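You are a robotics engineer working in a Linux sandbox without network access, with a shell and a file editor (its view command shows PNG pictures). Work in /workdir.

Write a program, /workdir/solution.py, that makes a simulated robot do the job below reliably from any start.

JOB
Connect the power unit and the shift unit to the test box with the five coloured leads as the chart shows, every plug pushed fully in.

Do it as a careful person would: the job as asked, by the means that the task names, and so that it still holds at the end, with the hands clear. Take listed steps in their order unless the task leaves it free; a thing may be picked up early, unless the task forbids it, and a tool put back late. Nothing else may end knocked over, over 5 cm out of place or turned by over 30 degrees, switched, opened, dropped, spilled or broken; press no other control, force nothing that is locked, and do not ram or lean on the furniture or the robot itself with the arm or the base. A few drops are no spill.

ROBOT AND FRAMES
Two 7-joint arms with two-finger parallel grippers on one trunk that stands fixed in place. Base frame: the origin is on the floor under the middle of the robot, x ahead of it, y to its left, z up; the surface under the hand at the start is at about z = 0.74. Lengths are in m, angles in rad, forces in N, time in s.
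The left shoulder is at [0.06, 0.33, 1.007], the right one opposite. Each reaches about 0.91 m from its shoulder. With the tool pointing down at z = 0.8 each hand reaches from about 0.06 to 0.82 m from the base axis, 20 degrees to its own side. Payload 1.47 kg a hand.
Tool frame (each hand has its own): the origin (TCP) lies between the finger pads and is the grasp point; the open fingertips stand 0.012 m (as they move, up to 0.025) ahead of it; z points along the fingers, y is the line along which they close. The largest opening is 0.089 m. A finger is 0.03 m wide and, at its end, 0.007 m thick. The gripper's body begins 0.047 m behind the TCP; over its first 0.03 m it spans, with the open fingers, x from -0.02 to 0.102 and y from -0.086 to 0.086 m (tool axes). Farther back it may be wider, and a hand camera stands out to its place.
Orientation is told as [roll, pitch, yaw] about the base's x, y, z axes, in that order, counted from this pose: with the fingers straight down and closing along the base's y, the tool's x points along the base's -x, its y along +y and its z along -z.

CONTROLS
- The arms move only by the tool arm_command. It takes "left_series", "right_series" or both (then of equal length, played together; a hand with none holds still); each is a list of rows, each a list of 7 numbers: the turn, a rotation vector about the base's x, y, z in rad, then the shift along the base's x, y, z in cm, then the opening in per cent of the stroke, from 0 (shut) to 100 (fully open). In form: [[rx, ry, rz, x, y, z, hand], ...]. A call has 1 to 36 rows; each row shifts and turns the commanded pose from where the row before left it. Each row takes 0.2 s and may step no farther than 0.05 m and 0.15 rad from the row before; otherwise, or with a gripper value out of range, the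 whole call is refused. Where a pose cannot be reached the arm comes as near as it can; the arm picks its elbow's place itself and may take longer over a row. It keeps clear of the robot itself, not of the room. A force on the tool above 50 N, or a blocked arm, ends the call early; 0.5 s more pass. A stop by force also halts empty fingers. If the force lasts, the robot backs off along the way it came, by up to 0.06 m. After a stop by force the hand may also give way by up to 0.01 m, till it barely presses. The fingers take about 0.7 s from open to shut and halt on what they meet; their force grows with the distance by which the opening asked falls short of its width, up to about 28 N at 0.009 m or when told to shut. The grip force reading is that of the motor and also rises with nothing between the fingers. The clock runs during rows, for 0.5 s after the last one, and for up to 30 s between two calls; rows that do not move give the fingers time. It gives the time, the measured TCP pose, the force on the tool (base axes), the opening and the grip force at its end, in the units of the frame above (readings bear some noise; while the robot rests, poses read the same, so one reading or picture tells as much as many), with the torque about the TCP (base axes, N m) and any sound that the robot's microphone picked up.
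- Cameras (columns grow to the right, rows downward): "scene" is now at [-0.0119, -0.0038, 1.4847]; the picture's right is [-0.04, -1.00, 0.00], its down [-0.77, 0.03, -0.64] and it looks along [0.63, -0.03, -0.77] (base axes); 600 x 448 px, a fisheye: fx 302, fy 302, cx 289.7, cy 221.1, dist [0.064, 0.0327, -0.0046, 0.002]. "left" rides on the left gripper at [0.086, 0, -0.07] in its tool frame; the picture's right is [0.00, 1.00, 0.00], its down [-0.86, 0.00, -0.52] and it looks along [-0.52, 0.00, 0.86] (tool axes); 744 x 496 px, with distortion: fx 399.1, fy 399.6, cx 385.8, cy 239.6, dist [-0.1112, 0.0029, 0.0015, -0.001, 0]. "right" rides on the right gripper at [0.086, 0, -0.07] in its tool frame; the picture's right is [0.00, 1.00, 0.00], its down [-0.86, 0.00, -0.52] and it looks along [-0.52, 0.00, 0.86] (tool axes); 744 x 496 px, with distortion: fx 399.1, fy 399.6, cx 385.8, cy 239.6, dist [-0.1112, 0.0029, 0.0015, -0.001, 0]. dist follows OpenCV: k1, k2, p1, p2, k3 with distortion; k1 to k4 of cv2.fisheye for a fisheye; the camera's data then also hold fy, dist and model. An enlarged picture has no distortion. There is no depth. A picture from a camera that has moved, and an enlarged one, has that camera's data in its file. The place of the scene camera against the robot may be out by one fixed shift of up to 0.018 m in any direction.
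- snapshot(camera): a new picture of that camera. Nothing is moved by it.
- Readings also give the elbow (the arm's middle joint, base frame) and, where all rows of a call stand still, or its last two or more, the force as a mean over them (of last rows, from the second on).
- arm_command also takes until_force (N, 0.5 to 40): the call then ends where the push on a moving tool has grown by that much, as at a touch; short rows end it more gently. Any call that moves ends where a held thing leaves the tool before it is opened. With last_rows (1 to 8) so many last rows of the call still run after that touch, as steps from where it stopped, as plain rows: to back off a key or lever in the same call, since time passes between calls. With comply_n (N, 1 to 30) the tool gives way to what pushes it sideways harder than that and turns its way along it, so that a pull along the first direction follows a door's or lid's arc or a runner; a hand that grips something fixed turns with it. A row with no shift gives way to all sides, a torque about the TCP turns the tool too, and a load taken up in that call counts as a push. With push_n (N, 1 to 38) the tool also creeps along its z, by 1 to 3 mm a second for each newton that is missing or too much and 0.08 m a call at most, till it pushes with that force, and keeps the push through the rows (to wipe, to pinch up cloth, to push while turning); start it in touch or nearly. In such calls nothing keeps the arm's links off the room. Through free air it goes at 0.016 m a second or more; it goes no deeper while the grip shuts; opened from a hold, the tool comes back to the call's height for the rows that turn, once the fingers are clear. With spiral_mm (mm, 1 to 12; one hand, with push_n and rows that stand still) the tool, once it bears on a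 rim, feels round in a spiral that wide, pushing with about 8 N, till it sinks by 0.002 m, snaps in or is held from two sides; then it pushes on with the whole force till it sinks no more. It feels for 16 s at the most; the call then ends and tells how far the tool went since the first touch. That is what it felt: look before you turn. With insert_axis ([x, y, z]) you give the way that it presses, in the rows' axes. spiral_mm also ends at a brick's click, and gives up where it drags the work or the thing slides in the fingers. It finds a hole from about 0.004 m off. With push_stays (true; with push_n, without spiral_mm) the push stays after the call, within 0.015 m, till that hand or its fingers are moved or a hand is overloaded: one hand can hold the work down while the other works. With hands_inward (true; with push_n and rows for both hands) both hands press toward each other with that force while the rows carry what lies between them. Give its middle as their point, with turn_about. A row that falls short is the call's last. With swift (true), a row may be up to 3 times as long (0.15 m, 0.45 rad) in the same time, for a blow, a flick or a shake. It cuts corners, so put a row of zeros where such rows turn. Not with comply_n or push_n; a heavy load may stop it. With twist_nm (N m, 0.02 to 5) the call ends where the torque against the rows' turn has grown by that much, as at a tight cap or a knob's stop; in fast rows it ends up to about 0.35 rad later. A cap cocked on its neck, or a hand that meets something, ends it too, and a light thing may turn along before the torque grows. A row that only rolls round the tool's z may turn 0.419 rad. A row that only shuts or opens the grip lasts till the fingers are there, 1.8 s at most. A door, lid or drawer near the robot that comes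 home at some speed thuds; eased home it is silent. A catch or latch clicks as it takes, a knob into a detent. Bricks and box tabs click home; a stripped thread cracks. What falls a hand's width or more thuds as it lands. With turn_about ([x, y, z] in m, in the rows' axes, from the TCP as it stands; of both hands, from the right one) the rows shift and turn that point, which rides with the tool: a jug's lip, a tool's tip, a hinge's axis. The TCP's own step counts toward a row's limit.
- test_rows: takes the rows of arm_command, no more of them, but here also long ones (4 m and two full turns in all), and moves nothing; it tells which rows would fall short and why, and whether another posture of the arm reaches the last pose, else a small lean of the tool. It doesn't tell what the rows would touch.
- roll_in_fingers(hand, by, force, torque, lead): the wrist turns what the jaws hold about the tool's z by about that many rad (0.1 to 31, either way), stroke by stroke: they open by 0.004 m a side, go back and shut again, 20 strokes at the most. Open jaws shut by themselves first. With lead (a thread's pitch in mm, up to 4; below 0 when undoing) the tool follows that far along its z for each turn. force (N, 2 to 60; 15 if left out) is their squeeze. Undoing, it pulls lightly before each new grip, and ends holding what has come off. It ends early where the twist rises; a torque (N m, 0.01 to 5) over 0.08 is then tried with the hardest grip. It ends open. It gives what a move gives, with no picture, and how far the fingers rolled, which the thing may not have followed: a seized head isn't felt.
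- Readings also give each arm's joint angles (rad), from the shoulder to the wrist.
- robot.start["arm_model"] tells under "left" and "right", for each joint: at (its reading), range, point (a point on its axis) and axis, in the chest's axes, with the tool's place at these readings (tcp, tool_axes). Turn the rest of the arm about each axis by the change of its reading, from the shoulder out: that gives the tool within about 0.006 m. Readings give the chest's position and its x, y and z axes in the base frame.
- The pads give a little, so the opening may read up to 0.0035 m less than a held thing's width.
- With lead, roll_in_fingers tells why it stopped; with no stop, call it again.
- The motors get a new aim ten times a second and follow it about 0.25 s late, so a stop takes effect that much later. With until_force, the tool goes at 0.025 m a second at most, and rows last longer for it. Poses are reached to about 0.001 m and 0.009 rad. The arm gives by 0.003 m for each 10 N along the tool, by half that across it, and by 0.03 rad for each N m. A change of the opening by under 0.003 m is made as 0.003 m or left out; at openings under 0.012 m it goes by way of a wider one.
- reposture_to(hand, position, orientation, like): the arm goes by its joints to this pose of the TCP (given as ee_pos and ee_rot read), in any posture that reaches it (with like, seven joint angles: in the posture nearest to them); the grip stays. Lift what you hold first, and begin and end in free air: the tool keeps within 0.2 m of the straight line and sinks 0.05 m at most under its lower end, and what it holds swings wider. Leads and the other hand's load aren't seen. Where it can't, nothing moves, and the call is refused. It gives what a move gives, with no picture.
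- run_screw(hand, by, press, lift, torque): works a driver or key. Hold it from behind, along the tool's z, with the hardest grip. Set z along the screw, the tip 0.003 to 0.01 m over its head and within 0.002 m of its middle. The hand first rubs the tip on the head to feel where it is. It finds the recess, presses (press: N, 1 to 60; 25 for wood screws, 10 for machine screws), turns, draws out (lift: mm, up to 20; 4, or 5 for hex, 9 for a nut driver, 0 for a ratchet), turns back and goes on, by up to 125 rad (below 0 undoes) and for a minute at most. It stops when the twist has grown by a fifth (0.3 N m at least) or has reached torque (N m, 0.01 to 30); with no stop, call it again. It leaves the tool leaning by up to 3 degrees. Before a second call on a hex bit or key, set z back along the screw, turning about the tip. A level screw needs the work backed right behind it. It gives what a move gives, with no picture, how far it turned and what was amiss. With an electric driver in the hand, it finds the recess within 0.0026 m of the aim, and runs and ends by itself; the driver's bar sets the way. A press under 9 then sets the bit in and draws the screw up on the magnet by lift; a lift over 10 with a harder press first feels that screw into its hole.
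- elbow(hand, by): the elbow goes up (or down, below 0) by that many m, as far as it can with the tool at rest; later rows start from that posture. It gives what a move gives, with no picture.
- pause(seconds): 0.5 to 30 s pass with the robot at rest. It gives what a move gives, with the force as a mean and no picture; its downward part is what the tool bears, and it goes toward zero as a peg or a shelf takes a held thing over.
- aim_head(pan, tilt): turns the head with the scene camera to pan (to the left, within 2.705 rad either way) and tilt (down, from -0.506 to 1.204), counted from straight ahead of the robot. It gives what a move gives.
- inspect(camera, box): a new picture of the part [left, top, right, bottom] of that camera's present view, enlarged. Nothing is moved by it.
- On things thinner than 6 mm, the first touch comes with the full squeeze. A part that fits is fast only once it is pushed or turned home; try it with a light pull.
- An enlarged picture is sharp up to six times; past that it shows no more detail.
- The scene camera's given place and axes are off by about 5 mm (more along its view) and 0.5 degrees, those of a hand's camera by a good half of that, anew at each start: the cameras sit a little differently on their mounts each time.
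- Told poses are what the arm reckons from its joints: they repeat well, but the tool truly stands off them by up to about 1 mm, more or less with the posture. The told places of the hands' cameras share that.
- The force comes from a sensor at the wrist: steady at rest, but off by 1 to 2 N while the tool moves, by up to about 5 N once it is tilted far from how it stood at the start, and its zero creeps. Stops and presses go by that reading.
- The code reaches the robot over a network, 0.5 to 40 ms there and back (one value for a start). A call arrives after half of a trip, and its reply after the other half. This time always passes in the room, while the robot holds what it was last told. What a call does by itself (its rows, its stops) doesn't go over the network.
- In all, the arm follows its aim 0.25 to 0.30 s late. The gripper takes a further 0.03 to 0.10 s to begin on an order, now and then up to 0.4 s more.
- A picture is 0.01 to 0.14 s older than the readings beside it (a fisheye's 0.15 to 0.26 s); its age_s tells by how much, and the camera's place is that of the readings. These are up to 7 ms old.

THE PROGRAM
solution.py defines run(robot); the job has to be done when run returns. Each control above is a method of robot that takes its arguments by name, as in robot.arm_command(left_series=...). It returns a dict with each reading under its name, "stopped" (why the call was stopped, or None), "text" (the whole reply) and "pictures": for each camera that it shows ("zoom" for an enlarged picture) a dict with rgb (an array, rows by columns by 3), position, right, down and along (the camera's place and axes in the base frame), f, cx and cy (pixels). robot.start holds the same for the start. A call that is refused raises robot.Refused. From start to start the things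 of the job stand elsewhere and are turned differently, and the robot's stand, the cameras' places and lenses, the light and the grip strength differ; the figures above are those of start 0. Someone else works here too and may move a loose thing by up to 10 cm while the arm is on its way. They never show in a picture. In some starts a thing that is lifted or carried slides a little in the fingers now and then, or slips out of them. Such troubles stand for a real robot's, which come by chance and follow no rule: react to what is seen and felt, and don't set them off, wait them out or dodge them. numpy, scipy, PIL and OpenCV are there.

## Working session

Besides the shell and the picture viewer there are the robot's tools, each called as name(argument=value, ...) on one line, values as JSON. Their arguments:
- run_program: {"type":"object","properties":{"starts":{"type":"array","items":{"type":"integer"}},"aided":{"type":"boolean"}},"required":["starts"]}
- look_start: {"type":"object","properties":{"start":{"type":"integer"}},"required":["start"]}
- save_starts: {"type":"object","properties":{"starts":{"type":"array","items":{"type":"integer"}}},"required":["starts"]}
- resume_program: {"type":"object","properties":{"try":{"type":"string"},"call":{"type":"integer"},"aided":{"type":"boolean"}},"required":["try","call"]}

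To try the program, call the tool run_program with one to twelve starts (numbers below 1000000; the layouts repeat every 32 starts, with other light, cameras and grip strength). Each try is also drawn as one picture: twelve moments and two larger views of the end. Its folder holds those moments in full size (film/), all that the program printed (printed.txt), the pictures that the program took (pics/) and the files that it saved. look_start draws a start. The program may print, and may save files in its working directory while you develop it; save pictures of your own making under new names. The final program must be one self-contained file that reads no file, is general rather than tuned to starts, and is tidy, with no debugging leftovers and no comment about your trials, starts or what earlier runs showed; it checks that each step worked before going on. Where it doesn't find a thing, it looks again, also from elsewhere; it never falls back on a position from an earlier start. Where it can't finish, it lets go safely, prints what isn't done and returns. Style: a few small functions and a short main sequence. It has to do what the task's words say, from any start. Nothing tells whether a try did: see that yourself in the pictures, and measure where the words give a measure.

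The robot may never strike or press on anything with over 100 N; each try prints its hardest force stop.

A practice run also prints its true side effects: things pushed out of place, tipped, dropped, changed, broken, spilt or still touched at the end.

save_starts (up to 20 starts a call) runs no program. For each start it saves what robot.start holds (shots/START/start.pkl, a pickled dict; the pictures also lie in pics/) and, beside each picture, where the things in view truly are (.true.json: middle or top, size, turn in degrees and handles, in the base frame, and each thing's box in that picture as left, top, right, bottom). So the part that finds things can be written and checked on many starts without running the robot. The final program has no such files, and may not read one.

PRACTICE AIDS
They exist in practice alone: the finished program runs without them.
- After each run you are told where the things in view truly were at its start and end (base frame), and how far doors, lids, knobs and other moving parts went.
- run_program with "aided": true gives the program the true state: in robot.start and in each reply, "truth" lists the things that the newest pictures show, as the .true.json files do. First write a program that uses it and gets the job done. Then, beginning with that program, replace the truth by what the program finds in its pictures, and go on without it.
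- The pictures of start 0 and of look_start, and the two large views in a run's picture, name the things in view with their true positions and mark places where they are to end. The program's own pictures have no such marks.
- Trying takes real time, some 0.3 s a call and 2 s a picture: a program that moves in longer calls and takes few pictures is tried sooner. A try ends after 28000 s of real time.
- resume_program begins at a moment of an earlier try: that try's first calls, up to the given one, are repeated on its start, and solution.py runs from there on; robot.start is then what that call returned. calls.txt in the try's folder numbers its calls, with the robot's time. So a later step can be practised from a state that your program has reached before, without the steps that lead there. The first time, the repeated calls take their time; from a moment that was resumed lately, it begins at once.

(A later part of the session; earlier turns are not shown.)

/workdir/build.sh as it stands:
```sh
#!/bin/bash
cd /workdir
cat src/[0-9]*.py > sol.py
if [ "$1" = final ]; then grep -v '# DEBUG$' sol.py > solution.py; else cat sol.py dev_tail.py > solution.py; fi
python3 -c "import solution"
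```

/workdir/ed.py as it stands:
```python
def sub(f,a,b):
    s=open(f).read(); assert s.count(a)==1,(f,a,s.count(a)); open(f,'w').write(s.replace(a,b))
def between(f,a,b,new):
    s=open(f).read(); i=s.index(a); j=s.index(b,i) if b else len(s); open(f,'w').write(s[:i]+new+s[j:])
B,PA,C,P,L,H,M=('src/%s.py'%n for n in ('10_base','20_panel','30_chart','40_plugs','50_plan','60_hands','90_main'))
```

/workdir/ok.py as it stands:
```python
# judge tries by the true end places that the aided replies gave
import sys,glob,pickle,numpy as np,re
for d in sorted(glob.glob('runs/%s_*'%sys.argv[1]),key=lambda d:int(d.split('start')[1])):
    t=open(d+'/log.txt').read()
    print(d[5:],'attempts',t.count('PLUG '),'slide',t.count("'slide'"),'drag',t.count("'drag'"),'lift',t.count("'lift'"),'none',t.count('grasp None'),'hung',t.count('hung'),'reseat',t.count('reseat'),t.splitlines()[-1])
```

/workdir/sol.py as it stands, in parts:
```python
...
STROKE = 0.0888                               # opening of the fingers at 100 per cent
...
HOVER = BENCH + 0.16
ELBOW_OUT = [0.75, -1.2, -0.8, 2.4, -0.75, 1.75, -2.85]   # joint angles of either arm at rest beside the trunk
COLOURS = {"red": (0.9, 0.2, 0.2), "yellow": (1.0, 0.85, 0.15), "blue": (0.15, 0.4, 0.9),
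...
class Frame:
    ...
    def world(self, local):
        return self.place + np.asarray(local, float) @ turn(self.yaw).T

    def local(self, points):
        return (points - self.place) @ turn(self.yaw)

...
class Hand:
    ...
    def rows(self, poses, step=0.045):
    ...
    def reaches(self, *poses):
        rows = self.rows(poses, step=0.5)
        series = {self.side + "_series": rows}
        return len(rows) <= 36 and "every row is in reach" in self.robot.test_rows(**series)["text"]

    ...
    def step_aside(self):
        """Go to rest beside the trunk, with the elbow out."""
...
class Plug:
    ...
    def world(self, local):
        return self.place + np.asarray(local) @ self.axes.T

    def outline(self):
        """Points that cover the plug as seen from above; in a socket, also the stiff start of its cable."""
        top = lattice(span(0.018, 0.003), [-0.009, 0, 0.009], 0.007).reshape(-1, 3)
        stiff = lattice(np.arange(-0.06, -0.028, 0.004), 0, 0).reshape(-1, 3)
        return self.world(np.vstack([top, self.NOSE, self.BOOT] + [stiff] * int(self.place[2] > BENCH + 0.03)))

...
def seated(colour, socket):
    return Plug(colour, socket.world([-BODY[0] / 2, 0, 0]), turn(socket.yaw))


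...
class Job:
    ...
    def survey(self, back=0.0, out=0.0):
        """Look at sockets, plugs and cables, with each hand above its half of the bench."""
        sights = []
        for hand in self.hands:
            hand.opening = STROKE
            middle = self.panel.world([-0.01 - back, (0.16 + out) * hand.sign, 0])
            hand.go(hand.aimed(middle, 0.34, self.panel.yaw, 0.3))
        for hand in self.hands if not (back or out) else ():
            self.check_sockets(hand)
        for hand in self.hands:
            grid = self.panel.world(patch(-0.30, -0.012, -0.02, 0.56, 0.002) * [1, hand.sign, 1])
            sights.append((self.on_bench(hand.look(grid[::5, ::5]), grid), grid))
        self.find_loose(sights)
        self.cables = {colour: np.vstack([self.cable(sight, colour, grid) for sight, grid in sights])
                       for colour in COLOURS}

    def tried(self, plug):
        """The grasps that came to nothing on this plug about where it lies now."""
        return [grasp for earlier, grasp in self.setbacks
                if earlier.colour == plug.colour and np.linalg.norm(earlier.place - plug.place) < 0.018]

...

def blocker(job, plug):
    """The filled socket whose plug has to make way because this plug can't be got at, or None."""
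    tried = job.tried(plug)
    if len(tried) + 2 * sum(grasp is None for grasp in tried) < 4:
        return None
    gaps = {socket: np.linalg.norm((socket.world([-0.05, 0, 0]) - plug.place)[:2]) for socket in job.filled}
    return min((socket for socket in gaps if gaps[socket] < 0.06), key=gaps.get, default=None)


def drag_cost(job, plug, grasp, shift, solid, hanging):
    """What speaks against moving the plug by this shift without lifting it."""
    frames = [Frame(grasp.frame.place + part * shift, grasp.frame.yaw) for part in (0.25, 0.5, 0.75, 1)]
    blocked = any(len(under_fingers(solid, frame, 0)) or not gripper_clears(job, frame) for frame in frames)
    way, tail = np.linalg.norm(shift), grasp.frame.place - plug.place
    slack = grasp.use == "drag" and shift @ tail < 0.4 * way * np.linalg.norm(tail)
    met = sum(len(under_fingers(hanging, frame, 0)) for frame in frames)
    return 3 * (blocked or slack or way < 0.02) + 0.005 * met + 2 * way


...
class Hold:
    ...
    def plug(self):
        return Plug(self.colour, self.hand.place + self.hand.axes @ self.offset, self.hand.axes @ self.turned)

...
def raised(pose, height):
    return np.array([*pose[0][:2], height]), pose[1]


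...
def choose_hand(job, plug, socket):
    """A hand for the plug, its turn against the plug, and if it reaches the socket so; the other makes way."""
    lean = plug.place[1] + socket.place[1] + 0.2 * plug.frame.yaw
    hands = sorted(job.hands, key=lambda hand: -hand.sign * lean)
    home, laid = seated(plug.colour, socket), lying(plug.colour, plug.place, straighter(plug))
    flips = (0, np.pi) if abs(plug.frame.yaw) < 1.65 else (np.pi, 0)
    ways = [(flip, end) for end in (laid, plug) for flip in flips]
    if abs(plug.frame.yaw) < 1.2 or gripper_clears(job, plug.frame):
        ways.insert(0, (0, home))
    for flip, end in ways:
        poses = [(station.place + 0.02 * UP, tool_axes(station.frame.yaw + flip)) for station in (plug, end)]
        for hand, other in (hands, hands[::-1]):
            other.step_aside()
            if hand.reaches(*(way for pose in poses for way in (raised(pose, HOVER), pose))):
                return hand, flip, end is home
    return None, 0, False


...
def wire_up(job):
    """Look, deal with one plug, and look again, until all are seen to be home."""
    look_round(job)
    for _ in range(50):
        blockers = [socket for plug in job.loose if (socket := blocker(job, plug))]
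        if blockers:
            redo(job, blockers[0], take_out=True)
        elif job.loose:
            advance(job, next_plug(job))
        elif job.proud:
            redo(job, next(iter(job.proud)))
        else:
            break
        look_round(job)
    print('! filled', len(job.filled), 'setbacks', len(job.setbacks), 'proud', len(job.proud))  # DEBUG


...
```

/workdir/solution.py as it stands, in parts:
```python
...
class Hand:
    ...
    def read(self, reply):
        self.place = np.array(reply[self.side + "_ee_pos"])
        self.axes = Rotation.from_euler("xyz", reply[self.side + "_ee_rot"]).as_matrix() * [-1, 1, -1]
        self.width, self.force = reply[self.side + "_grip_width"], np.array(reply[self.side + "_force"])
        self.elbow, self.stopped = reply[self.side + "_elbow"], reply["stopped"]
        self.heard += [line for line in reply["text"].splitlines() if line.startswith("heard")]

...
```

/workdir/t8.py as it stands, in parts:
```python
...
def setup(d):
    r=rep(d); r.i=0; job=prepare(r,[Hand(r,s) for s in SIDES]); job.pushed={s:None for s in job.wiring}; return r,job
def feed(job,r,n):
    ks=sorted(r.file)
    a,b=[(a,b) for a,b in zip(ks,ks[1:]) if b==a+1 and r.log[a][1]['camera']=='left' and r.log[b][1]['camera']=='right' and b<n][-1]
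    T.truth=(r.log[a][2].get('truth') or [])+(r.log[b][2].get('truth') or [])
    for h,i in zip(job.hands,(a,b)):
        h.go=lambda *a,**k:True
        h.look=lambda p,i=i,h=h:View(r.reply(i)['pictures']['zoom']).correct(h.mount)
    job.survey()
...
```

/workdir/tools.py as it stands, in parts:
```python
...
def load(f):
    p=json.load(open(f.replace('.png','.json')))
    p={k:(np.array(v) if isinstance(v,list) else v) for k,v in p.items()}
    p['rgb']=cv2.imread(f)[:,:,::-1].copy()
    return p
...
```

run_program(starts=[40,42,43,44,45,79,48,49,50,51])

```text
start 40: the program ran to its end; ended at 677 s after 331 calls; force stops 0; side effects: none; picture: runs/033_start40/film.png
truly, at the start (base frame, m): red lead middle [0.312, 0.219, 0.743]; red plug middle [0.402, 0.304, 0.747], turned -60.0 degrees; red plug middle [0.43, 0.255, 0.747], turned -60.0 degrees; yellow lead middle [0.258, 0.082, 0.743]; yellow plug middle [0.363, 0.146, 0.747], turned -72.0 degrees; yellow plug middle [0.38, 0.093, 0.747], turned -72.0 degrees; blue lead middle [0.26, -0.028, 0.761]; blue plug middle [0.378, -0.008, 0.749], turned -65.0 degrees; blue plug middle [0.358, 0.043, 0.75], turned -143.0 degrees; white lead middle [0.303, -0.047, 0.743]; white plug middle [0.401, -0.122, 0.747], turned -112.0 degrees; white plug middle [0.424, -0.07, 0.747], turned -115.0 degrees; black lead middle [0.248, -0.231, 0.743]; black plug middle [0.365, -0.269, 0.747], turned -95.0 degrees; black plug middle [0.37, -0.213, 0.747], turned -95.0 degrees
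truly, at the end (base frame, m): red lead middle [0.359, 0.155, 0.763]; red plug middle [0.463, 0.263, 0.782], turned -90.0 degrees; red plug middle [0.463, 0.045, 0.782], turned -91.0 degrees; yellow lead middle [0.347, 0.149, 0.762]; yellow plug middle [0.463, 0.207, 0.782], turned -90.0 degrees; yellow plug middle [0.463, 0.09, 0.782], turned -90.0 degrees; blue lead middle [0.368, -0.097, 0.779]; blue plug middle [0.463, -0.195, 0.782], turned 90.0 degrees; blue plug middle [0.462, 0.0, 0.783], turned 90.0 degrees; white lead middle [0.365, -0.173, 0.767]; white plug middle [0.463, -0.295, 0.782], turned -90.0 degrees; white plug middle [0.463, -0.045, 0.782], turned -89.0 degrees; black lead middle [0.351, -0.174, 0.76]; black plug middle [0.463, -0.245, 0.782], turned -91.0 degrees; black plug middle [0.463, -0.09, 0.782], turned -88.0 degrees
! filled 10 setbacks 3 proud 0

start 42: the program ran to its end; ended at 420 s after 254 calls; force stops 0; side effects: none; picture: runs/033_start42/film.png
truly, at the start (base frame, m): red lead middle [0.244, 0.254, 0.743]; red plug middle [0.365, 0.235, 0.747], turned -112.0 degrees; red plug middle [0.344, 0.183, 0.747], turned -112.0 degrees; yellow lead middle [0.297, 0.098, 0.743]; yellow plug middle [0.413, 0.137, 0.747], turned -85.0 degrees; yellow plug middle [0.418, 0.081, 0.747], turned -85.0 degrees; blue lead middle [0.295, -0.028, 0.743]; blue plug middle [0.418, -0.031, 0.747], turned -78.0 degrees; blue plug middle [0.406, 0.023, 0.747], turned -78.0 degrees; white lead middle [0.293, -0.105, 0.743]; white plug middle [0.412, -0.133, 0.747], turned -91.0 degrees; white plug middle [0.413, -0.077, 0.747], turned -91.0 degrees; black lead middle [0.302, -0.309, 0.743]; black plug middle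 [0.417, -0.265, 0.747], turned -56.0 degrees; black plug middle [0.385, -0.218, 0.747], turned -56.0 degrees
truly, at the end (base frame, m): red lead middle [0.358, 0.154, 0.766]; red plug middle [0.463, 0.263, 0.782], turned -90.0 degrees; red plug middle [0.463, 0.045, 0.783], turned -90.0 degrees; yellow lead middle [0.348, 0.149, 0.762]; yellow plug middle [0.463, 0.207, 0.782], turned -90.0 degrees; yellow plug middle [0.463, 0.09, 0.782], turned -90.0 degrees; blue lead middle [0.355, -0.097, 0.762]; blue plug middle [0.463, -0.194, 0.782], turned -91.0 degrees; blue plug middle [0.463, 0.0, 0.782], turned -89.0 degrees; white lead middle [0.365, -0.17, 0.768]; white plug middle [0.463, -0.295, 0.782], turned -90.0 degrees; white plug middle [0.463, -0.045, 0.782], turned -90.0 degrees; black lead middle [0.35, -0.169, 0.763]; black plug middle [0.463, -0.245, 0.782], turned -90.0 degrees; black plug middle [0.463, -0.09, 0.782], turned -90.0 degrees
! filled 10 setbacks 0 proud 0

start 43: the program ran to its end; ended at 468 s after 273 calls; force stops 0; side effects: none; picture: runs/033_start43/film.png
truly, at the start (base frame, m): red lead middle [0.304, 0.197, 0.743]; red plug middle [0.421, 0.232, 0.747], turned -84.0 degrees; red plug middle [0.426, 0.177, 0.747], turned -89.0 degrees; yellow lead middle [0.315, 0.104, 0.743]; yellow plug middle [0.436, 0.086, 0.747], turned -112.0 degrees; yellow plug middle [0.416, 0.037, 0.747], turned -112.0 degrees; blue lead middle [0.277, -0.092, 0.743]; blue plug middle [0.4, -0.097, 0.747], turned -79.0 degrees; blue plug middle [0.389, -0.042, 0.747], turned -79.0 degrees; white lead middle [0.265, -0.238, 0.746]; white plug middle [0.383, -0.207, 0.748], turned -60.0 degrees; white plug middle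 [0.358, -0.156, 0.747], turned -63.0 degrees; black lead middle [0.257, -0.27, 0.743]; black plug middle [0.378, -0.305, 0.747], turned -96.0 degrees; black plug middle [0.372, -0.263, 0.747], turned -102.0 degrees
truly, at the end (base frame, m): red lead middle [0.358, 0.104, 0.768]; red plug middle [0.463, 0.213, 0.782], turned -89.0 degrees; red plug middle [0.463, -0.005, 0.782], turned -91.0 degrees; yellow lead middle [0.348, 0.1, 0.762]; yellow plug middle [0.463, 0.157, 0.782], turned -90.0 degrees; yellow plug middle [0.463, 0.04, 0.782], turned -90.0 degrees; blue lead middle [0.354, -0.147, 0.767]; blue plug middle [0.463, -0.245, 0.782], turned -91.0 degrees; blue plug middle [0.463, -0.05, 0.782], turned -90.0 degrees; white lead middle [0.366, -0.221, 0.766]; white plug middle [0.463, -0.345, 0.782], turned -90.0 degrees; white plug middle [0.463, -0.095, 0.782], turned -90.0 degrees; black lead middle [0.352, -0.226, 0.761]; black plug middle [0.463, -0.295, 0.782], turned -89.0 degrees; black plug middle [0.463, -0.14, 0.782], turned -89.0 degrees
! filled 10 setbacks 1 proud 0

start 44: the program ran to its end; ended at 498 s after 281 calls; force stops 0; side effects: none; picture: runs/033_start44/film.png
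truly, at the start (base frame, m): red lead middle [0.332, 0.27, 0.743]; red plug middle [0.436, 0.336, 0.747], turned -71.0 degrees; red plug middle [0.454, 0.283, 0.747], turned -71.0 degrees; yellow lead middle [0.348, 0.111, 0.743]; yellow plug middle [0.447, 0.184, 0.747], turned -67.0 degrees; yellow plug middle [0.468, 0.132, 0.747], turned -67.0 degrees; blue lead middle [0.312, 0.056, 0.745]; blue plug middle [0.434, 0.018, 0.747], turned -94.0 degrees; blue plug middle [0.428, 0.08, 0.747], turned -96.0 degrees; white lead middle [0.341, -0.106, 0.743]; white plug middle [0.464, -0.116, 0.747], turned -82.0 degrees; white plug middle [0.455, -0.061, 0.747], turned -82.0 degrees; black lead middle [0.359, -0.23, 0.743]; black plug middle [0.482, -0.222, 0.747], turned -73.0 degrees; black plug middle [0.466, -0.168, 0.747], turned -73.0 degrees
truly, at the end (base frame, m): red lead middle [0.408, 0.204, 0.768]; red plug middle [0.513, 0.313, 0.782], turned -89.0 degrees; red plug middle [0.513, 0.095, 0.782], turned -91.0 degrees; yellow lead middle [0.398, 0.197, 0.762]; yellow plug middle [0.513, 0.257, 0.782], turned -90.0 degrees; yellow plug middle [0.513, 0.14, 0.782], turned -90.0 degrees; blue lead middle [0.405, -0.059, 0.768]; blue plug middle [0.512, -0.145, 0.783], turned -90.0 degrees; blue plug middle [0.513, 0.05, 0.782], turned -89.0 degrees; white lead middle [0.415, -0.119, 0.769]; white plug middle [0.513, -0.245, 0.782], turned -91.0 degrees; white plug middle [0.513, 0.005, 0.782], turned -90.0 degrees; black lead middle [0.4, -0.119, 0.762]; black plug middle [0.513, -0.195, 0.782], turned -90.0 degrees; black plug middle [0.513, -0.04, 0.782], turned -89.0 degrees
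! filled 10 setbacks 1 proud 0

start 45: the program ran to its end; ended at 457 s after 268 calls; force stops 0; side effects: none; picture: runs/033_start45/film.png
truly, at the start (base frame, m): red lead middle [0.281, 0.241, 0.743]; red plug middle [0.393, 0.291, 0.747], turned -79.0 degrees; red plug middle [0.404, 0.236, 0.747], turned -79.0 degrees; yellow lead middle [0.257, 0.12, 0.743]; yellow plug middle [0.378, 0.137, 0.747], turned -95.0 degrees; yellow plug middle [0.373, 0.081, 0.747], turned -95.0 degrees; blue lead middle [0.293, -0.034, 0.743]; blue plug middle [0.416, -0.037, 0.747], turned -79.0 degrees; blue plug middle [0.405, 0.018, 0.747], turned -79.0 degrees; white lead middle [0.325, -0.183, 0.743]; white plug middle [0.451, -0.172, 0.747], turned -72.0 degrees; white plug middle [0.427, -0.121, 0.747], turned -75.0 degrees; black lead middle [0.262, -0.214, 0.744]; black plug middle [0.385, -0.226, 0.747], turned -83.0 degrees; black plug middle [0.377, -0.172, 0.747], turned -82.0 degrees
truly, at the end (base frame, m): red lead middle [0.358, 0.155, 0.768]; red plug middle [0.463, 0.263, 0.782], turned -90.0 degrees; red plug middle [0.463, 0.045, 0.782], turned -91.0 degrees; yellow lead middle [0.348, 0.147, 0.762]; yellow plug middle [0.463, 0.207, 0.782], turned -90.0 degrees; yellow plug middle [0.463, 0.09, 0.782], turned -90.0 degrees; blue lead middle [0.354, -0.097, 0.766]; blue plug middle [0.463, -0.195, 0.782], turned -91.0 degrees; blue plug middle [0.463, 0.0, 0.782], turned -90.0 degrees; white lead middle [0.365, -0.17, 0.768]; white plug middle [0.463, -0.295, 0.782], turned -90.0 degrees; white plug middle [0.463, -0.045, 0.782], turned -90.0 degrees; black lead middle [0.35, -0.169, 0.761]; black plug middle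 [0.463, -0.245, 0.782], turned -90.0 degrees; black plug middle [0.463, -0.09, 0.782], turned -89.0 degrees
! filled 10 setbacks 1 proud 0

start 79: the program ran to its end; ended at 617 s after 364 calls; force stops 1, the hardest at 50 N; side effects: none; picture: runs/033_start79/film.png
truly, at the start (base frame, m): red lead middle [0.246, 0.304, 0.743]; red plug middle [0.367, 0.282, 0.747], turned -113.0 degrees; red plug middle [0.345, 0.231, 0.747], turned -113.0 degrees; yellow lead middle [0.28, 0.11, 0.743]; yellow plug middle [0.398, 0.145, 0.747], turned -87.0 degrees; yellow plug middle [0.401, 0.089, 0.747], turned -87.0 degrees; blue lead middle [0.29, -0.064, 0.743]; blue plug middle [0.413, -0.051, 0.747], turned -71.0 degrees; blue plug middle [0.394, 0.002, 0.747], turned -71.0 degrees; white lead middle [0.277, -0.192, 0.744]; white plug middle [0.395, -0.155, 0.747], turned -59.0 degrees; white plug middle [0.366, -0.107, 0.747], turned -60.0 degrees; black lead middle [0.243, -0.233, 0.743]; black plug middle [0.359, -0.275, 0.747], turned -96.0 degrees; black plug middle [0.365, -0.216, 0.747], turned -96.0 degrees
truly, at the end (base frame, m): red lead middle [0.357, 0.154, 0.768]; red plug middle [0.463, 0.263, 0.782], turned -89.0 degrees; red plug middle [0.463, 0.045, 0.782], turned -91.0 degrees; yellow lead middle [0.348, 0.15, 0.762]; yellow plug middle [0.463, 0.207, 0.782], turned -90.0 degrees; yellow plug middle [0.463, 0.09, 0.782], turned -91.0 degrees; blue lead middle [0.361, -0.109, 0.771]; blue plug middle [0.463, -0.195, 0.782], turned -90.0 degrees; blue plug middle [0.463, 0.0, 0.782], turned -89.0 degrees; white lead middle [0.365, -0.163, 0.772]; white plug middle [0.463, -0.294, 0.782], turned -91.0 degrees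; white plug middle [0.463, -0.045, 0.782], turned -90.0 degrees; black lead middle [0.351, -0.176, 0.769]; black plug middle [0.463, -0.245, 0.782], turned -90.0 degrees; black plug middle [0.463, -0.09, 0.782], turned -89.0 degrees
! filled 10 setbacks 6 proud 0

start 48: the program ran to its end; ended at 439 s after 255 calls; force stops 0; side effects: none; picture: runs/033_start48/film.png
truly, at the start (base frame, m): red lead middle [0.332, 0.187, 0.743]; red plug middle [0.454, 0.174, 0.747], turned -109.0 degrees; red plug middle [0.436, 0.121, 0.747], turned -109.0 degrees; yellow lead middle [0.293, 0.021, 0.743]; yellow plug middle [0.412, 0.049, 0.747], turned -90.0 degrees; yellow plug middle [0.412, -0.007, 0.747], turned -90.0 degrees; blue lead middle [0.261, -0.108, 0.743]; blue plug middle [0.375, -0.154, 0.747], turned -99.0 degrees; blue plug middle [0.383, -0.099, 0.747], turned -99.0 degrees; white lead middle [0.304, -0.218, 0.743]; white plug middle [0.424, -0.248, 0.747], turned -91.0 degrees; white plug middle [0.424, -0.192, 0.747], turned -91.0 degrees; black lead middle [0.328, -0.43, 0.743]; black plug middle [0.442, -0.386, 0.747], turned -55.0 degrees; black plug middle [0.411, -0.34, 0.747], turned -55.0 degrees
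truly, at the end (base frame, m): red lead middle [0.357, 0.054, 0.768]; red plug middle [0.463, 0.163, 0.782], turned -89.0 degrees; red plug middle [0.463, -0.054, 0.782], turned -91.0 degrees; yellow lead middle [0.348, 0.05, 0.762]; yellow plug middle [0.463, 0.107, 0.782], turned -90.0 degrees; yellow plug middle [0.463, -0.01, 0.782], turned -90.0 degrees; blue lead middle [0.355, -0.197, 0.762]; blue plug middle [0.463, -0.294, 0.782], turned -91.0 degrees; blue plug middle [0.463, -0.1, 0.782], turned -89.0 degrees; white lead middle [0.365, -0.27, 0.768]; white plug middle [0.463, -0.395, 0.782], turned -90.0 degrees; white plug middle [0.463, -0.145, 0.782], turned -89.0 degrees; black lead middle [0.35, -0.268, 0.763]; black plug middle [0.463, -0.344, 0.782], turned -91.0 degrees; black plug middle [0.463, -0.19, 0.782], turned -90.0 degrees
! filled 10 setbacks 0 proud 0

start 49: the program ran to its end; ended at 543 s after 296 calls; force stops 0; side effects: none; picture: runs/033_start49/film.png
truly, at the start (base frame, m): red lead middle [0.375, 0.171, 0.743]; red plug middle [0.481, 0.234, 0.747], turned -72.0 degrees; red plug middle [0.497, 0.18, 0.747], turned -72.0 degrees; yellow lead middle [0.341, 0.045, 0.743]; yellow plug middle [0.461, 0.072, 0.747], turned -91.0 degrees; yellow plug middle [0.46, 0.016, 0.747], turned -91.0 degrees; blue lead middle [0.323, -0.061, 0.744]; blue plug middle [0.444, -0.08, 0.748], turned -85.0 degrees; blue plug middle [0.442, -0.024, 0.747], turned -86.0 degrees; white lead middle [0.357, -0.111, 0.744]; white plug middle [0.434, -0.205, 0.747], turned -126.0 degrees; white plug middle [0.47, -0.161, 0.747], turned -128.0 degrees; black lead middle [0.382, -0.289, 0.743]; black plug middle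 [0.497, -0.333, 0.747], turned -98.0 degrees; black plug middle [0.504, -0.278, 0.747], turned -98.0 degrees
truly, at the end (base frame, m): red lead middle [0.408, 0.104, 0.768]; red plug middle [0.513, 0.213, 0.782], turned -89.0 degrees; red plug middle [0.513, -0.005, 0.782], turned -90.0 degrees; yellow lead middle [0.398, 0.097, 0.762]; yellow plug middle [0.513, 0.157, 0.782], turned -90.0 degrees; yellow plug middle [0.513, 0.04, 0.782], turned -90.0 degrees; blue lead middle [0.413, -0.169, 0.762]; blue plug middle [0.513, -0.245, 0.782], turned -89.0 degrees; blue plug middle [0.513, -0.05, 0.782], turned -90.0 degrees; white lead middle [0.416, -0.213, 0.767]; white plug middle [0.513, -0.345, 0.782], turned -91.0 degrees; white plug middle [0.513, -0.095, 0.782], turned -90.0 degrees; black lead middle [0.405, -0.238, 0.764]; black plug middle [0.513, -0.295, 0.782], turned -90.0 degrees; black plug middle [0.513, -0.14, 0.782], turned -89.0 degrees
! filled 10 setbacks 2 proud 0

start 50: the program ran to its end; ended at 813 s after 449 calls; force stops 0; side effects: none; picture: runs/033_start50/film.png
truly, at the start (base frame, m): red lead middle [0.315, 0.358, 0.743]; red plug middle [0.432, 0.393, 0.747], turned -86.0 degrees; red plug middle [0.436, 0.337, 0.747], turned -86.0 degrees; yellow lead middle [0.303, 0.163, 0.744]; yellow plug middle [0.417, 0.234, 0.747], turned -69.0 degrees; yellow plug middle [0.41, 0.174, 0.747], turned -61.0 degrees; blue lead middle [0.345, 0.1, 0.745]; blue plug middle [0.474, 0.077, 0.747], turned -89.0 degrees; blue plug middle [0.455, 0.131, 0.747], turned -93.0 degrees; white lead middle [0.348, 0.027, 0.745]; white plug middle [0.43, -0.065, 0.747], turned -127.0 degrees; white plug middle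 [0.462, -0.021, 0.747], turned -124.0 degrees; black lead middle [0.343, -0.161, 0.743]; black plug middle [0.455, -0.212, 0.747], turned -101.0 degrees; black plug middle [0.466, -0.157, 0.747], turned -101.0 degrees
truly, at the end (base frame, m): red lead middle [0.409, 0.254, 0.761]; red plug middle [0.513, 0.363, 0.782], turned -89.0 degrees; red plug middle [0.513, 0.145, 0.782], turned -91.0 degrees; yellow lead middle [0.441, 0.193, 0.775]; yellow plug middle [0.513, 0.19, 0.782], turned -89.0 degrees; yellow plug middle [0.513, 0.307, 0.782], turned -89.0 degrees; blue lead middle [0.415, 0.011, 0.766]; blue plug middle [0.513, -0.095, 0.782], turned -89.0 degrees; blue plug middle [0.513, 0.101, 0.782], turned -92.0 degrees; white lead middle [0.42, -0.055, 0.769]; white plug middle [0.513, -0.194, 0.782], turned -91.0 degrees; white plug middle [0.513, 0.055, 0.782], turned -89.0 degrees; black lead middle [0.4, -0.066, 0.763]; black plug middle [0.513, -0.144, 0.782], turned -91.0 degrees; black plug middle [0.513, 0.01, 0.782], turned -89.0 degrees
! filled 10 setbacks 10 proud 0

start 51: the program ran to its end; ended at 485 s after 269 calls; force stops 0; side effects: none; picture: runs/033_start51/film.png
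truly, at the start (base frame, m): red lead middle [0.258, 0.302, 0.743]; red plug middle [0.38, 0.284, 0.747], turned -112.0 degrees; red plug middle [0.359, 0.232, 0.747], turned -112.0 degrees; yellow lead middle [0.331, 0.21, 0.743]; yellow plug middle [0.451, 0.224, 0.747], turned -123.0 degrees; yellow plug middle [0.421, 0.177, 0.747], turned -123.0 degrees; blue lead middle [0.311, -0.039, 0.744]; blue plug middle [0.427, 0.008, 0.747], turned -58.0 degrees; blue plug middle [0.39, 0.054, 0.747], turned -54.0 degrees; white lead middle [0.284, -0.071, 0.744]; white plug middle [0.396, -0.117, 0.747], turned -101.0 degrees; white plug middle [0.408, -0.064, 0.748], turned -98.0 degrees; black lead middle [0.248, -0.14, 0.743]; black plug middle [0.335, -0.227, 0.747], turned -122.0 degrees; black plug middle [0.365, -0.18, 0.747], turned -122.0 degrees
truly, at the end (base frame, m): red lead middle [0.358, 0.155, 0.766]; red plug middle [0.463, 0.263, 0.782], turned -89.0 degrees; red plug middle [0.463, 0.046, 0.782], turned -91.0 degrees; yellow lead middle [0.364, 0.118, 0.763]; yellow plug middle [0.463, 0.207, 0.782], turned -90.0 degrees; yellow plug middle [0.463, 0.09, 0.782], turned -90.0 degrees; blue lead middle [0.363, -0.104, 0.775]; blue plug middle [0.463, -0.194, 0.782], turned -90.0 degrees; blue plug middle [0.463, 0.0, 0.782], turned -90.0 degrees; white lead middle [0.371, -0.173, 0.77]; white plug middle [0.463, -0.294, 0.782], turned -91.0 degrees; white plug middle [0.463, -0.045, 0.782], turned -89.0 degrees; black lead middle [0.351, -0.168, 0.76]; black plug middle [0.463, -0.245, 0.782], turned -91.0 degrees; black plug middle [0.463, -0.09, 0.782], turned -90.0 degrees
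! filled 10 setbacks 1 proud 0
```

```bash
cd /workdir && python3 ok.py 033 && python3 brief.py 033 79 50 40 | cut -c1-270; cat > fs.py <<'EOF'
import pickle,sys,glob,numpy as np
np.set_printoptions(precision=4,suppress=True,linewidth=200)
for pat in sys.argv[1:]:
  for d in sorted(glob.glob('runs/%s*'%pat)):
    st,log=pickle.load(open(d+'/rec.pkl','rb'))
    for i,(n,kw,q) in enumerate(log):
        s=q.get('stopped') or ''
        if s and not any(w in s for w in ('as much as was asked','it sank')):
            side='left' if 'left_series' in kw else 'right'; rows=np.array(kw.get(side+'_series',[[0]*7]))
            print(d,i,n,{k:v for k,v in kw.items() if 'series' not in k and k not in('turn_about','insert_axis')},len(rows),rows[:,3:6].sum(0),rows[0,6].round(),log[i-1][2].get(side+'_ee_pos'),q.get(side+'_ee_pos'),s[:200])
EOF
python3 fs.py 030 031 033
```

```text
033_start40 attempts 14 slide 0 drag 0 lift 0 none 0 hung 0 reseat 1 cpu 12.005364895000001
033_start42 attempts 10 slide 0 drag 0 lift 0 none 0 hung 0 reseat 0 cpu 9.340641385
033_start43 attempts 11 slide 0 drag 0 lift 1 none 0 hung 0 reseat 0 cpu 9.655204957
033_start44 attempts 11 slide 0 drag 1 lift 0 none 0 hung 3 reseat 0 cpu 10.294801893999999
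033_start45 attempts 11 slide 0 drag 1 lift 0 none 0 hung 0 reseat 0 cpu 9.748590307
033_start48 attempts 10 slide 0 drag 0 lift 0 none 0 hung 0 reseat 0 cpu 9.175833885
033_start49 attempts 12 slide 0 drag 2 lift 0 none 0 hung 0 reseat 0 cpu 10.676248681
033_start50 attempts 22 slide 1 drag 0 lift 4 none 0 hung 0 reseat 0 cpu 17.12693504
033_start51 attempts 11 slide 0 drag 0 lift 0 none 0 hung 0 reseat 0 cpu 10.060152094
033_start79 attempts 16 slide 1 drag 1 lift 1 none 0 hung 0 reseat 0 cpu 13.21567796
== runs/033_start40
4 blue right [-0.104  0.002] 13 -> -0.194 125 | width 0.014 | roll
5 blue right [-0.101  -0.017] 8 -> -0.194 143 | pushed 22 [-6.1 -0. -1. ] [] 0.017 None | pushed 28 [-5.5 0.2 -1. ] [] 0.017 it sank and bears again, or is held from two sides | pushed 32 [-4.8 0.1 -0.6] [] 0.017 it sank and bears again, or is held from two sides | park
6 blue right [-0.126 -0.031] 4 -> -0.194 167 | pushed 22 [-5.8 -0.1 -0.8] [] 0.017 None | pushed 28 [-5.5 -0.1 -0.6] [] 0.017 it sank and bears again, or is held from two sides | pushed 32 [-0.6 -0.4 1. ] ['heard: snap'] 0.017 it sank and bears again, or is held from tw
7 blue left [-0.136 -0.085] 84 -> -0.0 189 | swept [ 0. -0.7] None | fit -10 0.75 5.2 | park [ 0.340 -0.060] 34
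8 blue left [-0.134 -0.061] 78 -> -0.0 209 | pushed 22 [-5.9 1.6 1.6] [] 0.017 it sank and bears again, or is held from two sides | pushed 28 [-4.3 2.4 1.1] [] 0.017 None | pushed 32 [-0.1 2.3 0.3] ['heard: snap'] 0.017 it sank and bears again, or is held from two sides
13 reseat white 316 | pushed 25 [-0.1 0.4 -0.2] [] 0.017 None | All five leads are connected.
== runs/033_start50
8 white right [-0.099 -0.163] -35 -> -0.295 201 | swept [-0.1 -0.1] None
10 unplug blue 235 | park [0.393 0.100] 0 | check blue -34.5 -5.0 -0.07
11 blue left [-0.132   0.030] 26 -> -0.0 251 | grasp (79, 19.0, 0.0, False, 'lift') | park [0.418 0.108] 25 | check blue -34.6 -4.5 -0.07
13 yellow left [-0.162  0.032] 73 -> 0.207 288 | grasp (70, 7.0, -0.0, False, 'lift') | park [0.398 0.122] 21
15 yellow left [-0.207  0.087] 153 -> 0.207 327 FLIP INDIRECT | grasp (60, -5.0, 0.0, False, 'lift') | park [0.380 0.150] 104
16 yellow left [-0.159  0.091] 129 -> 0.207 343 | swept [ 0. -0.4] None | down 0.012 
17 yellow left [-0.153  0.100] 121 -> 0.207 360 | swept [-0.3 0.5] None | down 0.012 
18 yellow left [-0.155  0.103] 123 -> 0.207 377 | grasp (76, 3.0, 0.0, [0.0, 12.0], 'lift') | swept [-0.1 -0.2] None | down 0.012 
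19 yellow left [-0.156   0.103] 123 -> 0.207 394 | swept [0.1 0.4] None | down 0.011 
20 yellow left [-0.156  0.103] 123 -> 0.207 411 | grasp (100, -1.0, 5.0, False, 'slide') | press 0.013 True | shove [ 0. -38.] [ -0. -11.] the force on the tool changed by as muc
21 yellow left [-0.159  0.096] 126 -> 0.207 428 | fit -15 0.61 3.6 | All five leads are connected.
== runs/033_start79
3 black right [-0.108 -0.192] -33 -> -0.091 107 | swept [0.1 0.8] None
5 white right [-0.058 -0.193] -28 -> -0.296 152 | grasp (113, -38.0, 0.0, [0.0, 18.0], 'drag') | swept [ 0.3 -0.3] None | down 0.004  | width 0.0
6 white right [-0.062 -0.206] -31 -> -0.296 170 | grasp (107, 11.0, -5.0, False, 'slide') | press 0.013 True | shove [-88. -50.] [-73. -40.] : the force on the tool passed its limit
7 white right [-0.134 -0.236] -62 -> -0.296 189 | swept [-0.7 0. ] None | down 0.011 
8 white right [-0.127 -0.227] -60 -> -0.296 206 | swept [0. 0.] None | down 0.012 
9 white right [-0.121 -0.223] -56 -> -0.296 223 | swept [-1. 0.] None | down 0.011 
14 white right [-0.113 -0.220] -55 -> -0.296 324 | grasp (81, 3.0, -0.0, [0.0, -24.0], 'lift') | swept [-0.4 -0.2] None | park [ 0.338 -0.256] -4
15 white right [-0.123 -0.253] -36 -> -0.296 343 | All five leads are connected.
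runs/031_start34 212 arm_command {} 11 [ 19.5145 -36.831   -3.0885] 100.0 [0.2994, 0.4798, 1.0096] [0.4648, 0.1644, 0.9872] stopped in row 11 (right hand): the force on the tool passed its limit at 50 N (the readings are from after the stop) (hand on the other arm); the commanded pose is now the measured one
runs/033_start79 178 arm_command {'until_force': 5} 30 [-2.5124 -1.4356  0.    ] 1.0 [0.3556, -0.2507, 0.7783] [0.3479, -0.2547, 0.7781] stopped in row 10 (right hand): the force on the tool passed its limit at 50 N (the readings are from after the stop); the commanded pose is now the measured one
```

```bash
cd /workdir && python3 - <<'EOF'
import pickle,numpy as np
st,log=pickle.load(open('runs/031_start34/rec.pkl','rb'))
for i in range(209,216):
    n,kw,q=log[i]; print(i,n,[k for k in kw],q.get('left_ee_pos'),q.get('left_elbow'),q.get('right_ee_pos'),q.get('right_ee_rot'),q.get('right_elbow'),(q.get('stopped') or '')[:40])
EOF
grep -v "check" runs/033_start50/log.txt | awk '/^PLUG/{n++} n>=8 && n<=12' | cut -c1-140
```

```text
209 arm_command ['right_series', 'push_n', 'spiral_mm', 'insert_axis', 'turn_about'] [0.2994, 0.4797, 1.0096] [-0.111, 0.5181, 1.161] [0.5017, 0.0404, 0.8032] [-0.005, 0.014, 0.005] [0.3208, -0.3269, 1.1491] stopped in row 2 (right hand): it sank a
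210 arm_command ['right_series'] [0.2994, 0.4797, 1.0096] [-0.111, 0.5181, 1.161] [0.5017, 0.0404, 0.8032] [-0.005, 0.014, 0.005] [0.3208, -0.3269, 1.1491] 
211 arm_command ['right_series', 'until_force'] [0.2994, 0.4798, 1.0096] [-0.111, 0.5181, 1.161] [0.5024, 0.0408, 0.8998] [-0.005, 0.004, 0.005] [0.301, -0.3309, 1.182] 
212 arm_command ['left_series'] [0.4648, 0.1644, 0.9872] [0.1141, 0.251, 1.2889] [0.5033, 0.0396, 0.8989] [0.002, 0.005, 0.005] [0.3011, -0.3329, 1.1811] stopped in row 11 (right hand): the forc
213 arm_command ['right_series'] [0.4647, 0.1648, 0.9871] [0.1141, 0.251, 1.2889] [0.4957, -0.2106, 0.9762] [0.003, 0.298, -0.002] [0.233, -0.4709, 1.204] 
214 inspect ['camera', 'box'] None None None None None 
215 inspect ['camera', 'box'] None None None None None 
PLUG black right [-0.071  -0.2991] -50 -> -0.245 180  
   close [ 0.3 -0.8] 1.2 0.81 
   grasp (0, -5.0, -0.0, False, 'ok')
   down 0.0 None
   width 0.0179
   fit -2 1.0 0.8 
   fit 0 1.0 -0.4 
   pushed 22 [0.1 0.3 1. ] ['heard: snap'] 0.0179 stopped in row 2 (right hand): it sank and bears again, or is held from two sides; the com
   loose white [-0.0993 -0.1633] -35 0.79 
   loose yellow [-0.0556  0.0044] 39 0.78 
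   loose yellow [-0.112   0.1249] 46 0.77 
   effort (np.float64(3.373630680545685), 0)
PLUG white right [-0.0993 -0.1633] -35 -> -0.295 201  
   close [0.2 0.2] 0.0 0.82 
   grasp (10, -5.0, -0.0, [0.0, 12.0], 'ok')
   down 0.0003 None
   swept [-0.1 -0.1] None
   down -0.0005 None
   width 0.0179
   fit 9 1.0 3.6 
   fit 2 1.0 -0.4 
   pushed 22 [-0.3  0.6  0.7] ['heard: snap'] 0.0179 stopped in row 2 (right hand): it sank and bears again, or is held from two sides; the 
   loose yellow [-0.1147  0.1126] 60 0.72 
   loose yellow [-0.0618  0.0073] 54 0.69 
   effort (np.float64(2.5828939136342575), 1)
PLUG yellow left [-0.0618  0.0073] 54 -> 0.09 225  
   close [22.9 11.1] -183.2 0.55 
   loose yellow [-0.1147  0.1125] 60 0.73 
   loose yellow [-0.062   0.0069] 54 0.69 
PLUG unplug blue 235
   down 0.0001 None
   width 0.0179
   park [0.3938 0.1006] 0
   loose yellow [-0.2093  0.0322] 106 0.82 
   loose blue [-0.132   0.0302] 26 0.71 
   loose yellow [-0.1569  0.0393] 60 0.61 
   effort (np.float64(1.2021471401473518), 1)
PLUG blue left [-0.132   0.0302] 26 -> -0.0 251  
   close [2.6 1.7] -1.2 0.84 
   grasp (79, 19.0, 0.0, False, 'lift')
   down 0.0002 None
   width 0.0179
   park [0.4183 0.1084] 25
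   loose yellow [-0.2097  0.029 ] 113 0.82 
   loose blue [-0.107  0.031] 28 0.7 
   loose yellow [-0.1627  0.03  ] 66 0.62 
   effort (np.float64(0.6209209593119049), 1)
```

```bash
cd /workdir && cat t13.py | head -30; python3 t8.py 033_start50:225; ls runs/033_start50/pics | awk -F_ '$1>=222 && $1<=236' | grep png | head
```

```text
from t8 import *
ims=[]; keep={}
op=S.plan_grasp
def pg(job,plug,tail,cables,flip):
    g=op(job,plug,tail,cables,flip); keep.update(plug=plug,tail=tail,cables=cables,g=g,solid=job.outlines_but(plug)); return g
S.plan_grasp=pg
ob=S.Job.on_bench
def onb(s,v,g): keep['view']=v; return ob(s,v,g)
S.Job.on_bench=onb
for a in sys.argv[1:]:
    d,n=a.split(':'); keep.clear()
    with contextlib.redirect_stdout(io.StringIO()): case(d,int(n))
    v=keep['view']; im=v.rgb[:,:,::-1].astype(np.uint8).copy()
    def dots(P,c,r=1):
        for p in v.pixels(np.array(P).reshape(-1,3)): cv2.circle(im,tuple(int(x) for x in p),r,c,-1)
    if 'plug' in keep:
        C=keep['cables']; dots(C[C[:,2]>BENCH+0.014],(255,0,255),2); dots(C[C[:,2]<=BENCH+0.014],(0,255,255),2)
        dots(keep['solid'],(0,0,255),2); dots([f.place for f in keep['tail']],(0,255,0),4); dots(keep['plug'].outline(),(255,128,0),2)
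        g=keep['g']
        if g: cv2.polylines(im,[np.int32(v.pixels(g.frame.world([[.015,.02,0],[.015,-.02,0],[-.015,-.02,0],[-.015,.02,0]])))],True,(0,128,255),2)
    im=im[::-1,::-1]; s=450/im.shape[0]; im=cv2.resize(im,None,fx=s,fy=s,interpolation=cv2.INTER_AREA); w=im.shape[1]; im=im[:,max(0,w//2-200):w//2+200].copy()
    cv2.putText(im,a,(5,445),0,.5,(0,0,255),2); ims.append(im)
montage(ims,4,'view/a.png')
033_start50 225 8 2 next yellow [-0.062  0.007]
   close [22.9 11.1] -183.2 0.55 
228_zoom.png
229_zoom.png
230_zoom.png
231_zoom.png
236_zoom.png
```

```bash
cd /workdir && sed -i 's/def pg(job,plug,tail,cables,flip):/def pg(job,plug,options,cables):/; s/g=op(job,plug,tail,cables,flip); keep.update(plug=plug,tail=tail,/g=op(job,plug,options,cables); keep.update(plug=plug,tail=[plug],/' t13.py && python3 t13.py 033_start50:225 033_start50:377 033_start79:189 033_start79:223
```

```text
(no output)
```

View /workdir/view/a.png

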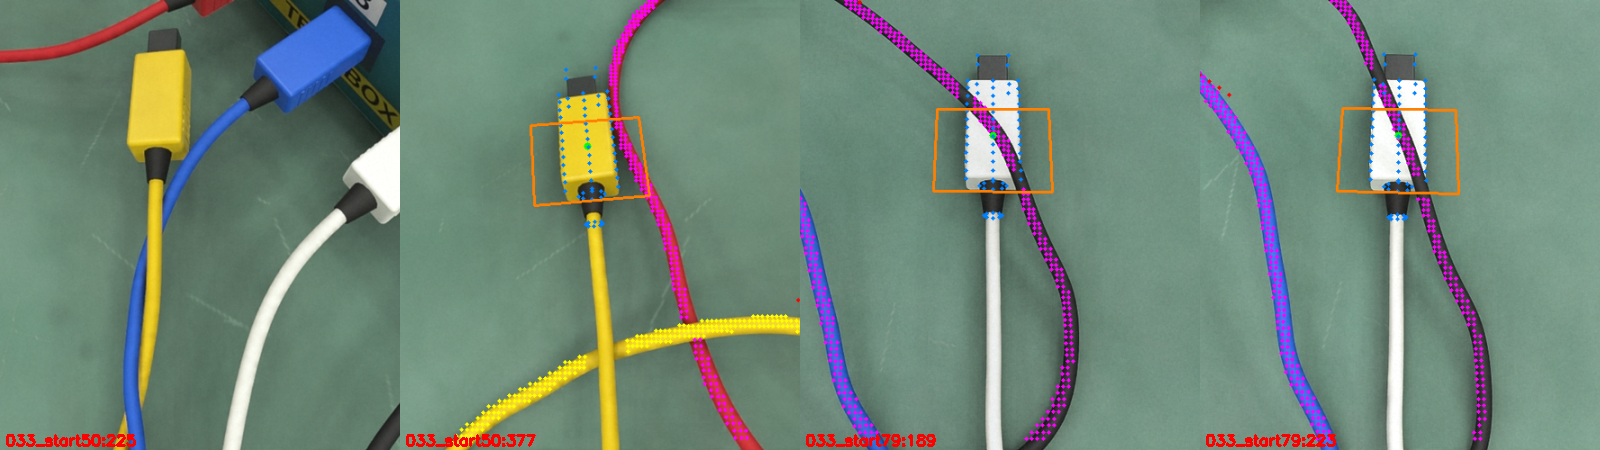

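```bash
cd /workdir && cat > /tmp/e.py <<'EOF'
from ed import *
sub(L,'''        sights = []
        for hand in self.hands:
            hand.opening = STROKE
''','''        sights = []
        for hand in sorted(self.hands, key=lambda hand: hand.sign * hand.place[1]):   # the inner one makes room
            hand.opening = STROKE
''')
sub(H,'''            other.step_aside()
            if hand.reaches(*(way for pose in poses for way in (raised(pose, HOVER), pose))):
                return hand, flip, end is home
''','''            if min(hand.sign * place[1] for place, _ in poses) > -CROSSING:
                other.step_aside()
                if hand.reaches(*(way for pose in poses for way in (raised(pose, HOVER), pose))):
                    return hand, flip, end is home
''')
sub(B,'''ELBOW_OUT = ''','''CROSSING = 0.24                               # how far a hand may go into the other's half
ELBOW_OUT = ''')
between(L,'def blocker(','def drag_cost(','''def blocker(job, plug):
    """The filled socket whose plug has to make way because this plug can't be got at, or None."""
    def gap(socket):
        colour = job.wiring[socket]
        lead = np.vstack([job.cables[colour], seated(colour, socket).outline()])
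        nearest = 0.05 if colour == plug.colour else cdist([plug.place[:2]], lead[:, :2]).min()
        return nearest + 0.5 * np.linalg.norm((socket.world([-0.05, 0, 0]) - plug.place)[:2])

    failures = sum(1 if grasp else 3 for grasp in job.tried(plug))
    socket = min(job.filled, key=gap, default=None) if failures >= 4 else None
    return socket if socket and gap(socket) < 0.012 * failures else None


''')
sub(M,'range(50)','range(70)')
EOF
PYTHONPATH=. python3 /tmp/e.py && ./build.sh && cat > /tmp/t.py <<'EOF'
from t8 import *
for a in sys.argv[1:]:
    d,n=a.split(':'); n=int(n); r,job=setup(d)
    with contextlib.redirect_stdout(io.StringIO()): feed(job,r,n)
    for p in job.loose:
        for k in (4,5,6,8,10):
            job.setbacks=[(p,1)]*k; s=blocker(job,p)
            if s: print(a,p.colour,job.panel.local(p.place)[:2],'after',k,job.wiring[s],round(job.panel.local(s.place)[1],3)); break
EOF
PYTHONPATH=. python3 /tmp/t.py 030_start14:342 030_start46:342 030_start78:407 031_start36:341 033_start50:235 028_start46:374 033_start50:377 033_start79:324 031_start40:496
```

```text
Traceback (most recent call last):
  File "/tmp/t.py", line 1, in <module>
    from t8 import *
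  File "/workdir/t8.py", line 3, in <module>
    from tools import *
  File "/workdir/tools.py", line 1, in <module>
    import cv2, numpy as np, glob, json
ModuleNotFoundError: No module named 'cv2'
```

```bash
cd /workdir && cp /tmp/t.py t17.py && python3 t17.py 030_start14:342 030_start46:342 030_start78:407 031_start36:341 033_start50:235 028_start46:374 033_start50:377 033_start79:324 031_start40:496
```

```text
030_start14:342 white [-0.042 -0.015] after 4 blue 0.0
030_start46:342 white [-0.029 -0.024] after 4 blue -0.0
030_start78:407 white [-0.039 -0.013] after 4 blue -0.0
031_start36:341 black [-0.051 -0.269] after 4 white -0.295
033_start50:235 yellow [-0.115  0.112] after 6 red 0.045
033_start50:235 yellow [-0.062  0.007] after 4 blue -0.0
028_start46:374 black [-0.032 -0.295] after 4 white -0.295
033_start50:377 yellow [-0.156  0.103] after 8 red 0.045
033_start79:324 white [-0.114 -0.22 ] after 5 black -0.245
031_start40:496 blue [-0.13  -0.068] after 8 white -0.046
```

```bash
cd /workdir && ./build.sh final && wc -l solution.py && grep -n "DEBUG\|truth\|REC\|open(\|print(" solution.py; python3 - <<'EOF'
import ast,re,collections
s=open('/workdir/solution.py').read(); t=ast.parse(s)
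words=collections.Counter(re.findall(r'\w+',s))
for n in ast.walk(t):
    if isinstance(n,(ast.FunctionDef,ast.ClassDef)) and words[n.name]<2 and n.name!='run': print('unused',n.name)
    if isinstance(n,ast.FunctionDef):
        st={x.id for x in ast.walk(n) if isinstance(x,ast.Name) and isinstance(x.ctx,ast.Store)}|{a.arg for a in n.args.args}
        ld={x.id for x in ast.walk(n) if isinstance(x,ast.Name) and isinstance(x.ctx,ast.Load)}
        if st-ld-{'_','self'}: print(n.name,'unused vars',st-ld-{'_','self'})
        if n.end_lineno-n.lineno>21: print('long',n.name,n.end_lineno-n.lineno)
for n in t.body:
    if isinstance(n,ast.Assign) and isinstance(n.targets[0],ast.Name) and words[n.targets[0].id]<2: print('unused const',n.targets[0].id)
print(max(map(len,s.splitlines())))
EOF
sed -n '/^# -* the job/,$p' solution.py; cp solution.py final_a.py
```

```text
1201 solution.py
358:def match_print(cells, labels):
410:        names, numbers = match_print(names, labels[1] + labels[2]), match_print(numbers, labels[0])
1197:        print("Stopped:", trouble)
1201:    print(f"Not done: leads not fully connected: {', '.join(undone)}." if undone else "All five leads are connected.")
blobs unused vars {'count'}
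long next_plug 37
120
# ---------------------------------------------------------------- the job

def prepare(robot, hands):
    """Find the sockets and read the chart."""
    for hand in hands:
        hand.step_aside()
    boxes, places = survey_boxes(hands, find_test_box(robot))
    panel = Frame([*places[0].mean(0)[:2], BENCH], row_frame(np.concatenate(places)).yaw)
    sockets = [[Frame(place, panel.yaw) for place in box] for box in places]
    return Job(hands, panel, read_chart(robot, [box[0][1] for box in boxes], sockets))


def look_round(job):
    """Survey the bench; from other places too while plugs are missing."""
    job.survey()
    for back, out in ((0.08, 0.0), (0.04, 0.15), (0.02, -0.04)):
        if job.lost() and not job.loose:
            job.survey(back, out)


def wire_up(job):
    """Look, deal with one plug, and look again, until all are seen to be home."""
    look_round(job)
    for _ in range(70):
        blockers = [socket for plug in job.loose if (socket := blocker(job, plug))]
        if blockers:
            redo(job, blockers[0], take_out=True)
        elif job.loose:
            advance(job, next_plug(job))
        elif job.proud:
            redo(job, next(iter(job.proud)))
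        else:
            break
        look_round(job)


def withdraw(hand):
    """Set down what the hand still holds and take it clear."""
    with suppress(Trouble, hand.robot.Refused):
        if hand.opening == 0:
            lower(hand, (hand.place, hand.axes), 0.002)
        if hand.place[2] < HOVER - 0.01:
            let_go(hand, 0.02)
        hand.step_aside()


def run(robot):
    hands, job = [Hand(robot, side) for side in SIDES], None
    try:
        job = prepare(robot, hands)
        wire_up(job)
    except Exception as trouble:              # whatever it is, the hands have to let go
        print("Stopped:", trouble)
    for hand in hands:
        withdraw(hand)
    undone = job.undone() if job else COLOURS
    print(f"Not done: leads not fully connected: {', '.join(undone)}." if undone else "All five leads are connected.")
```

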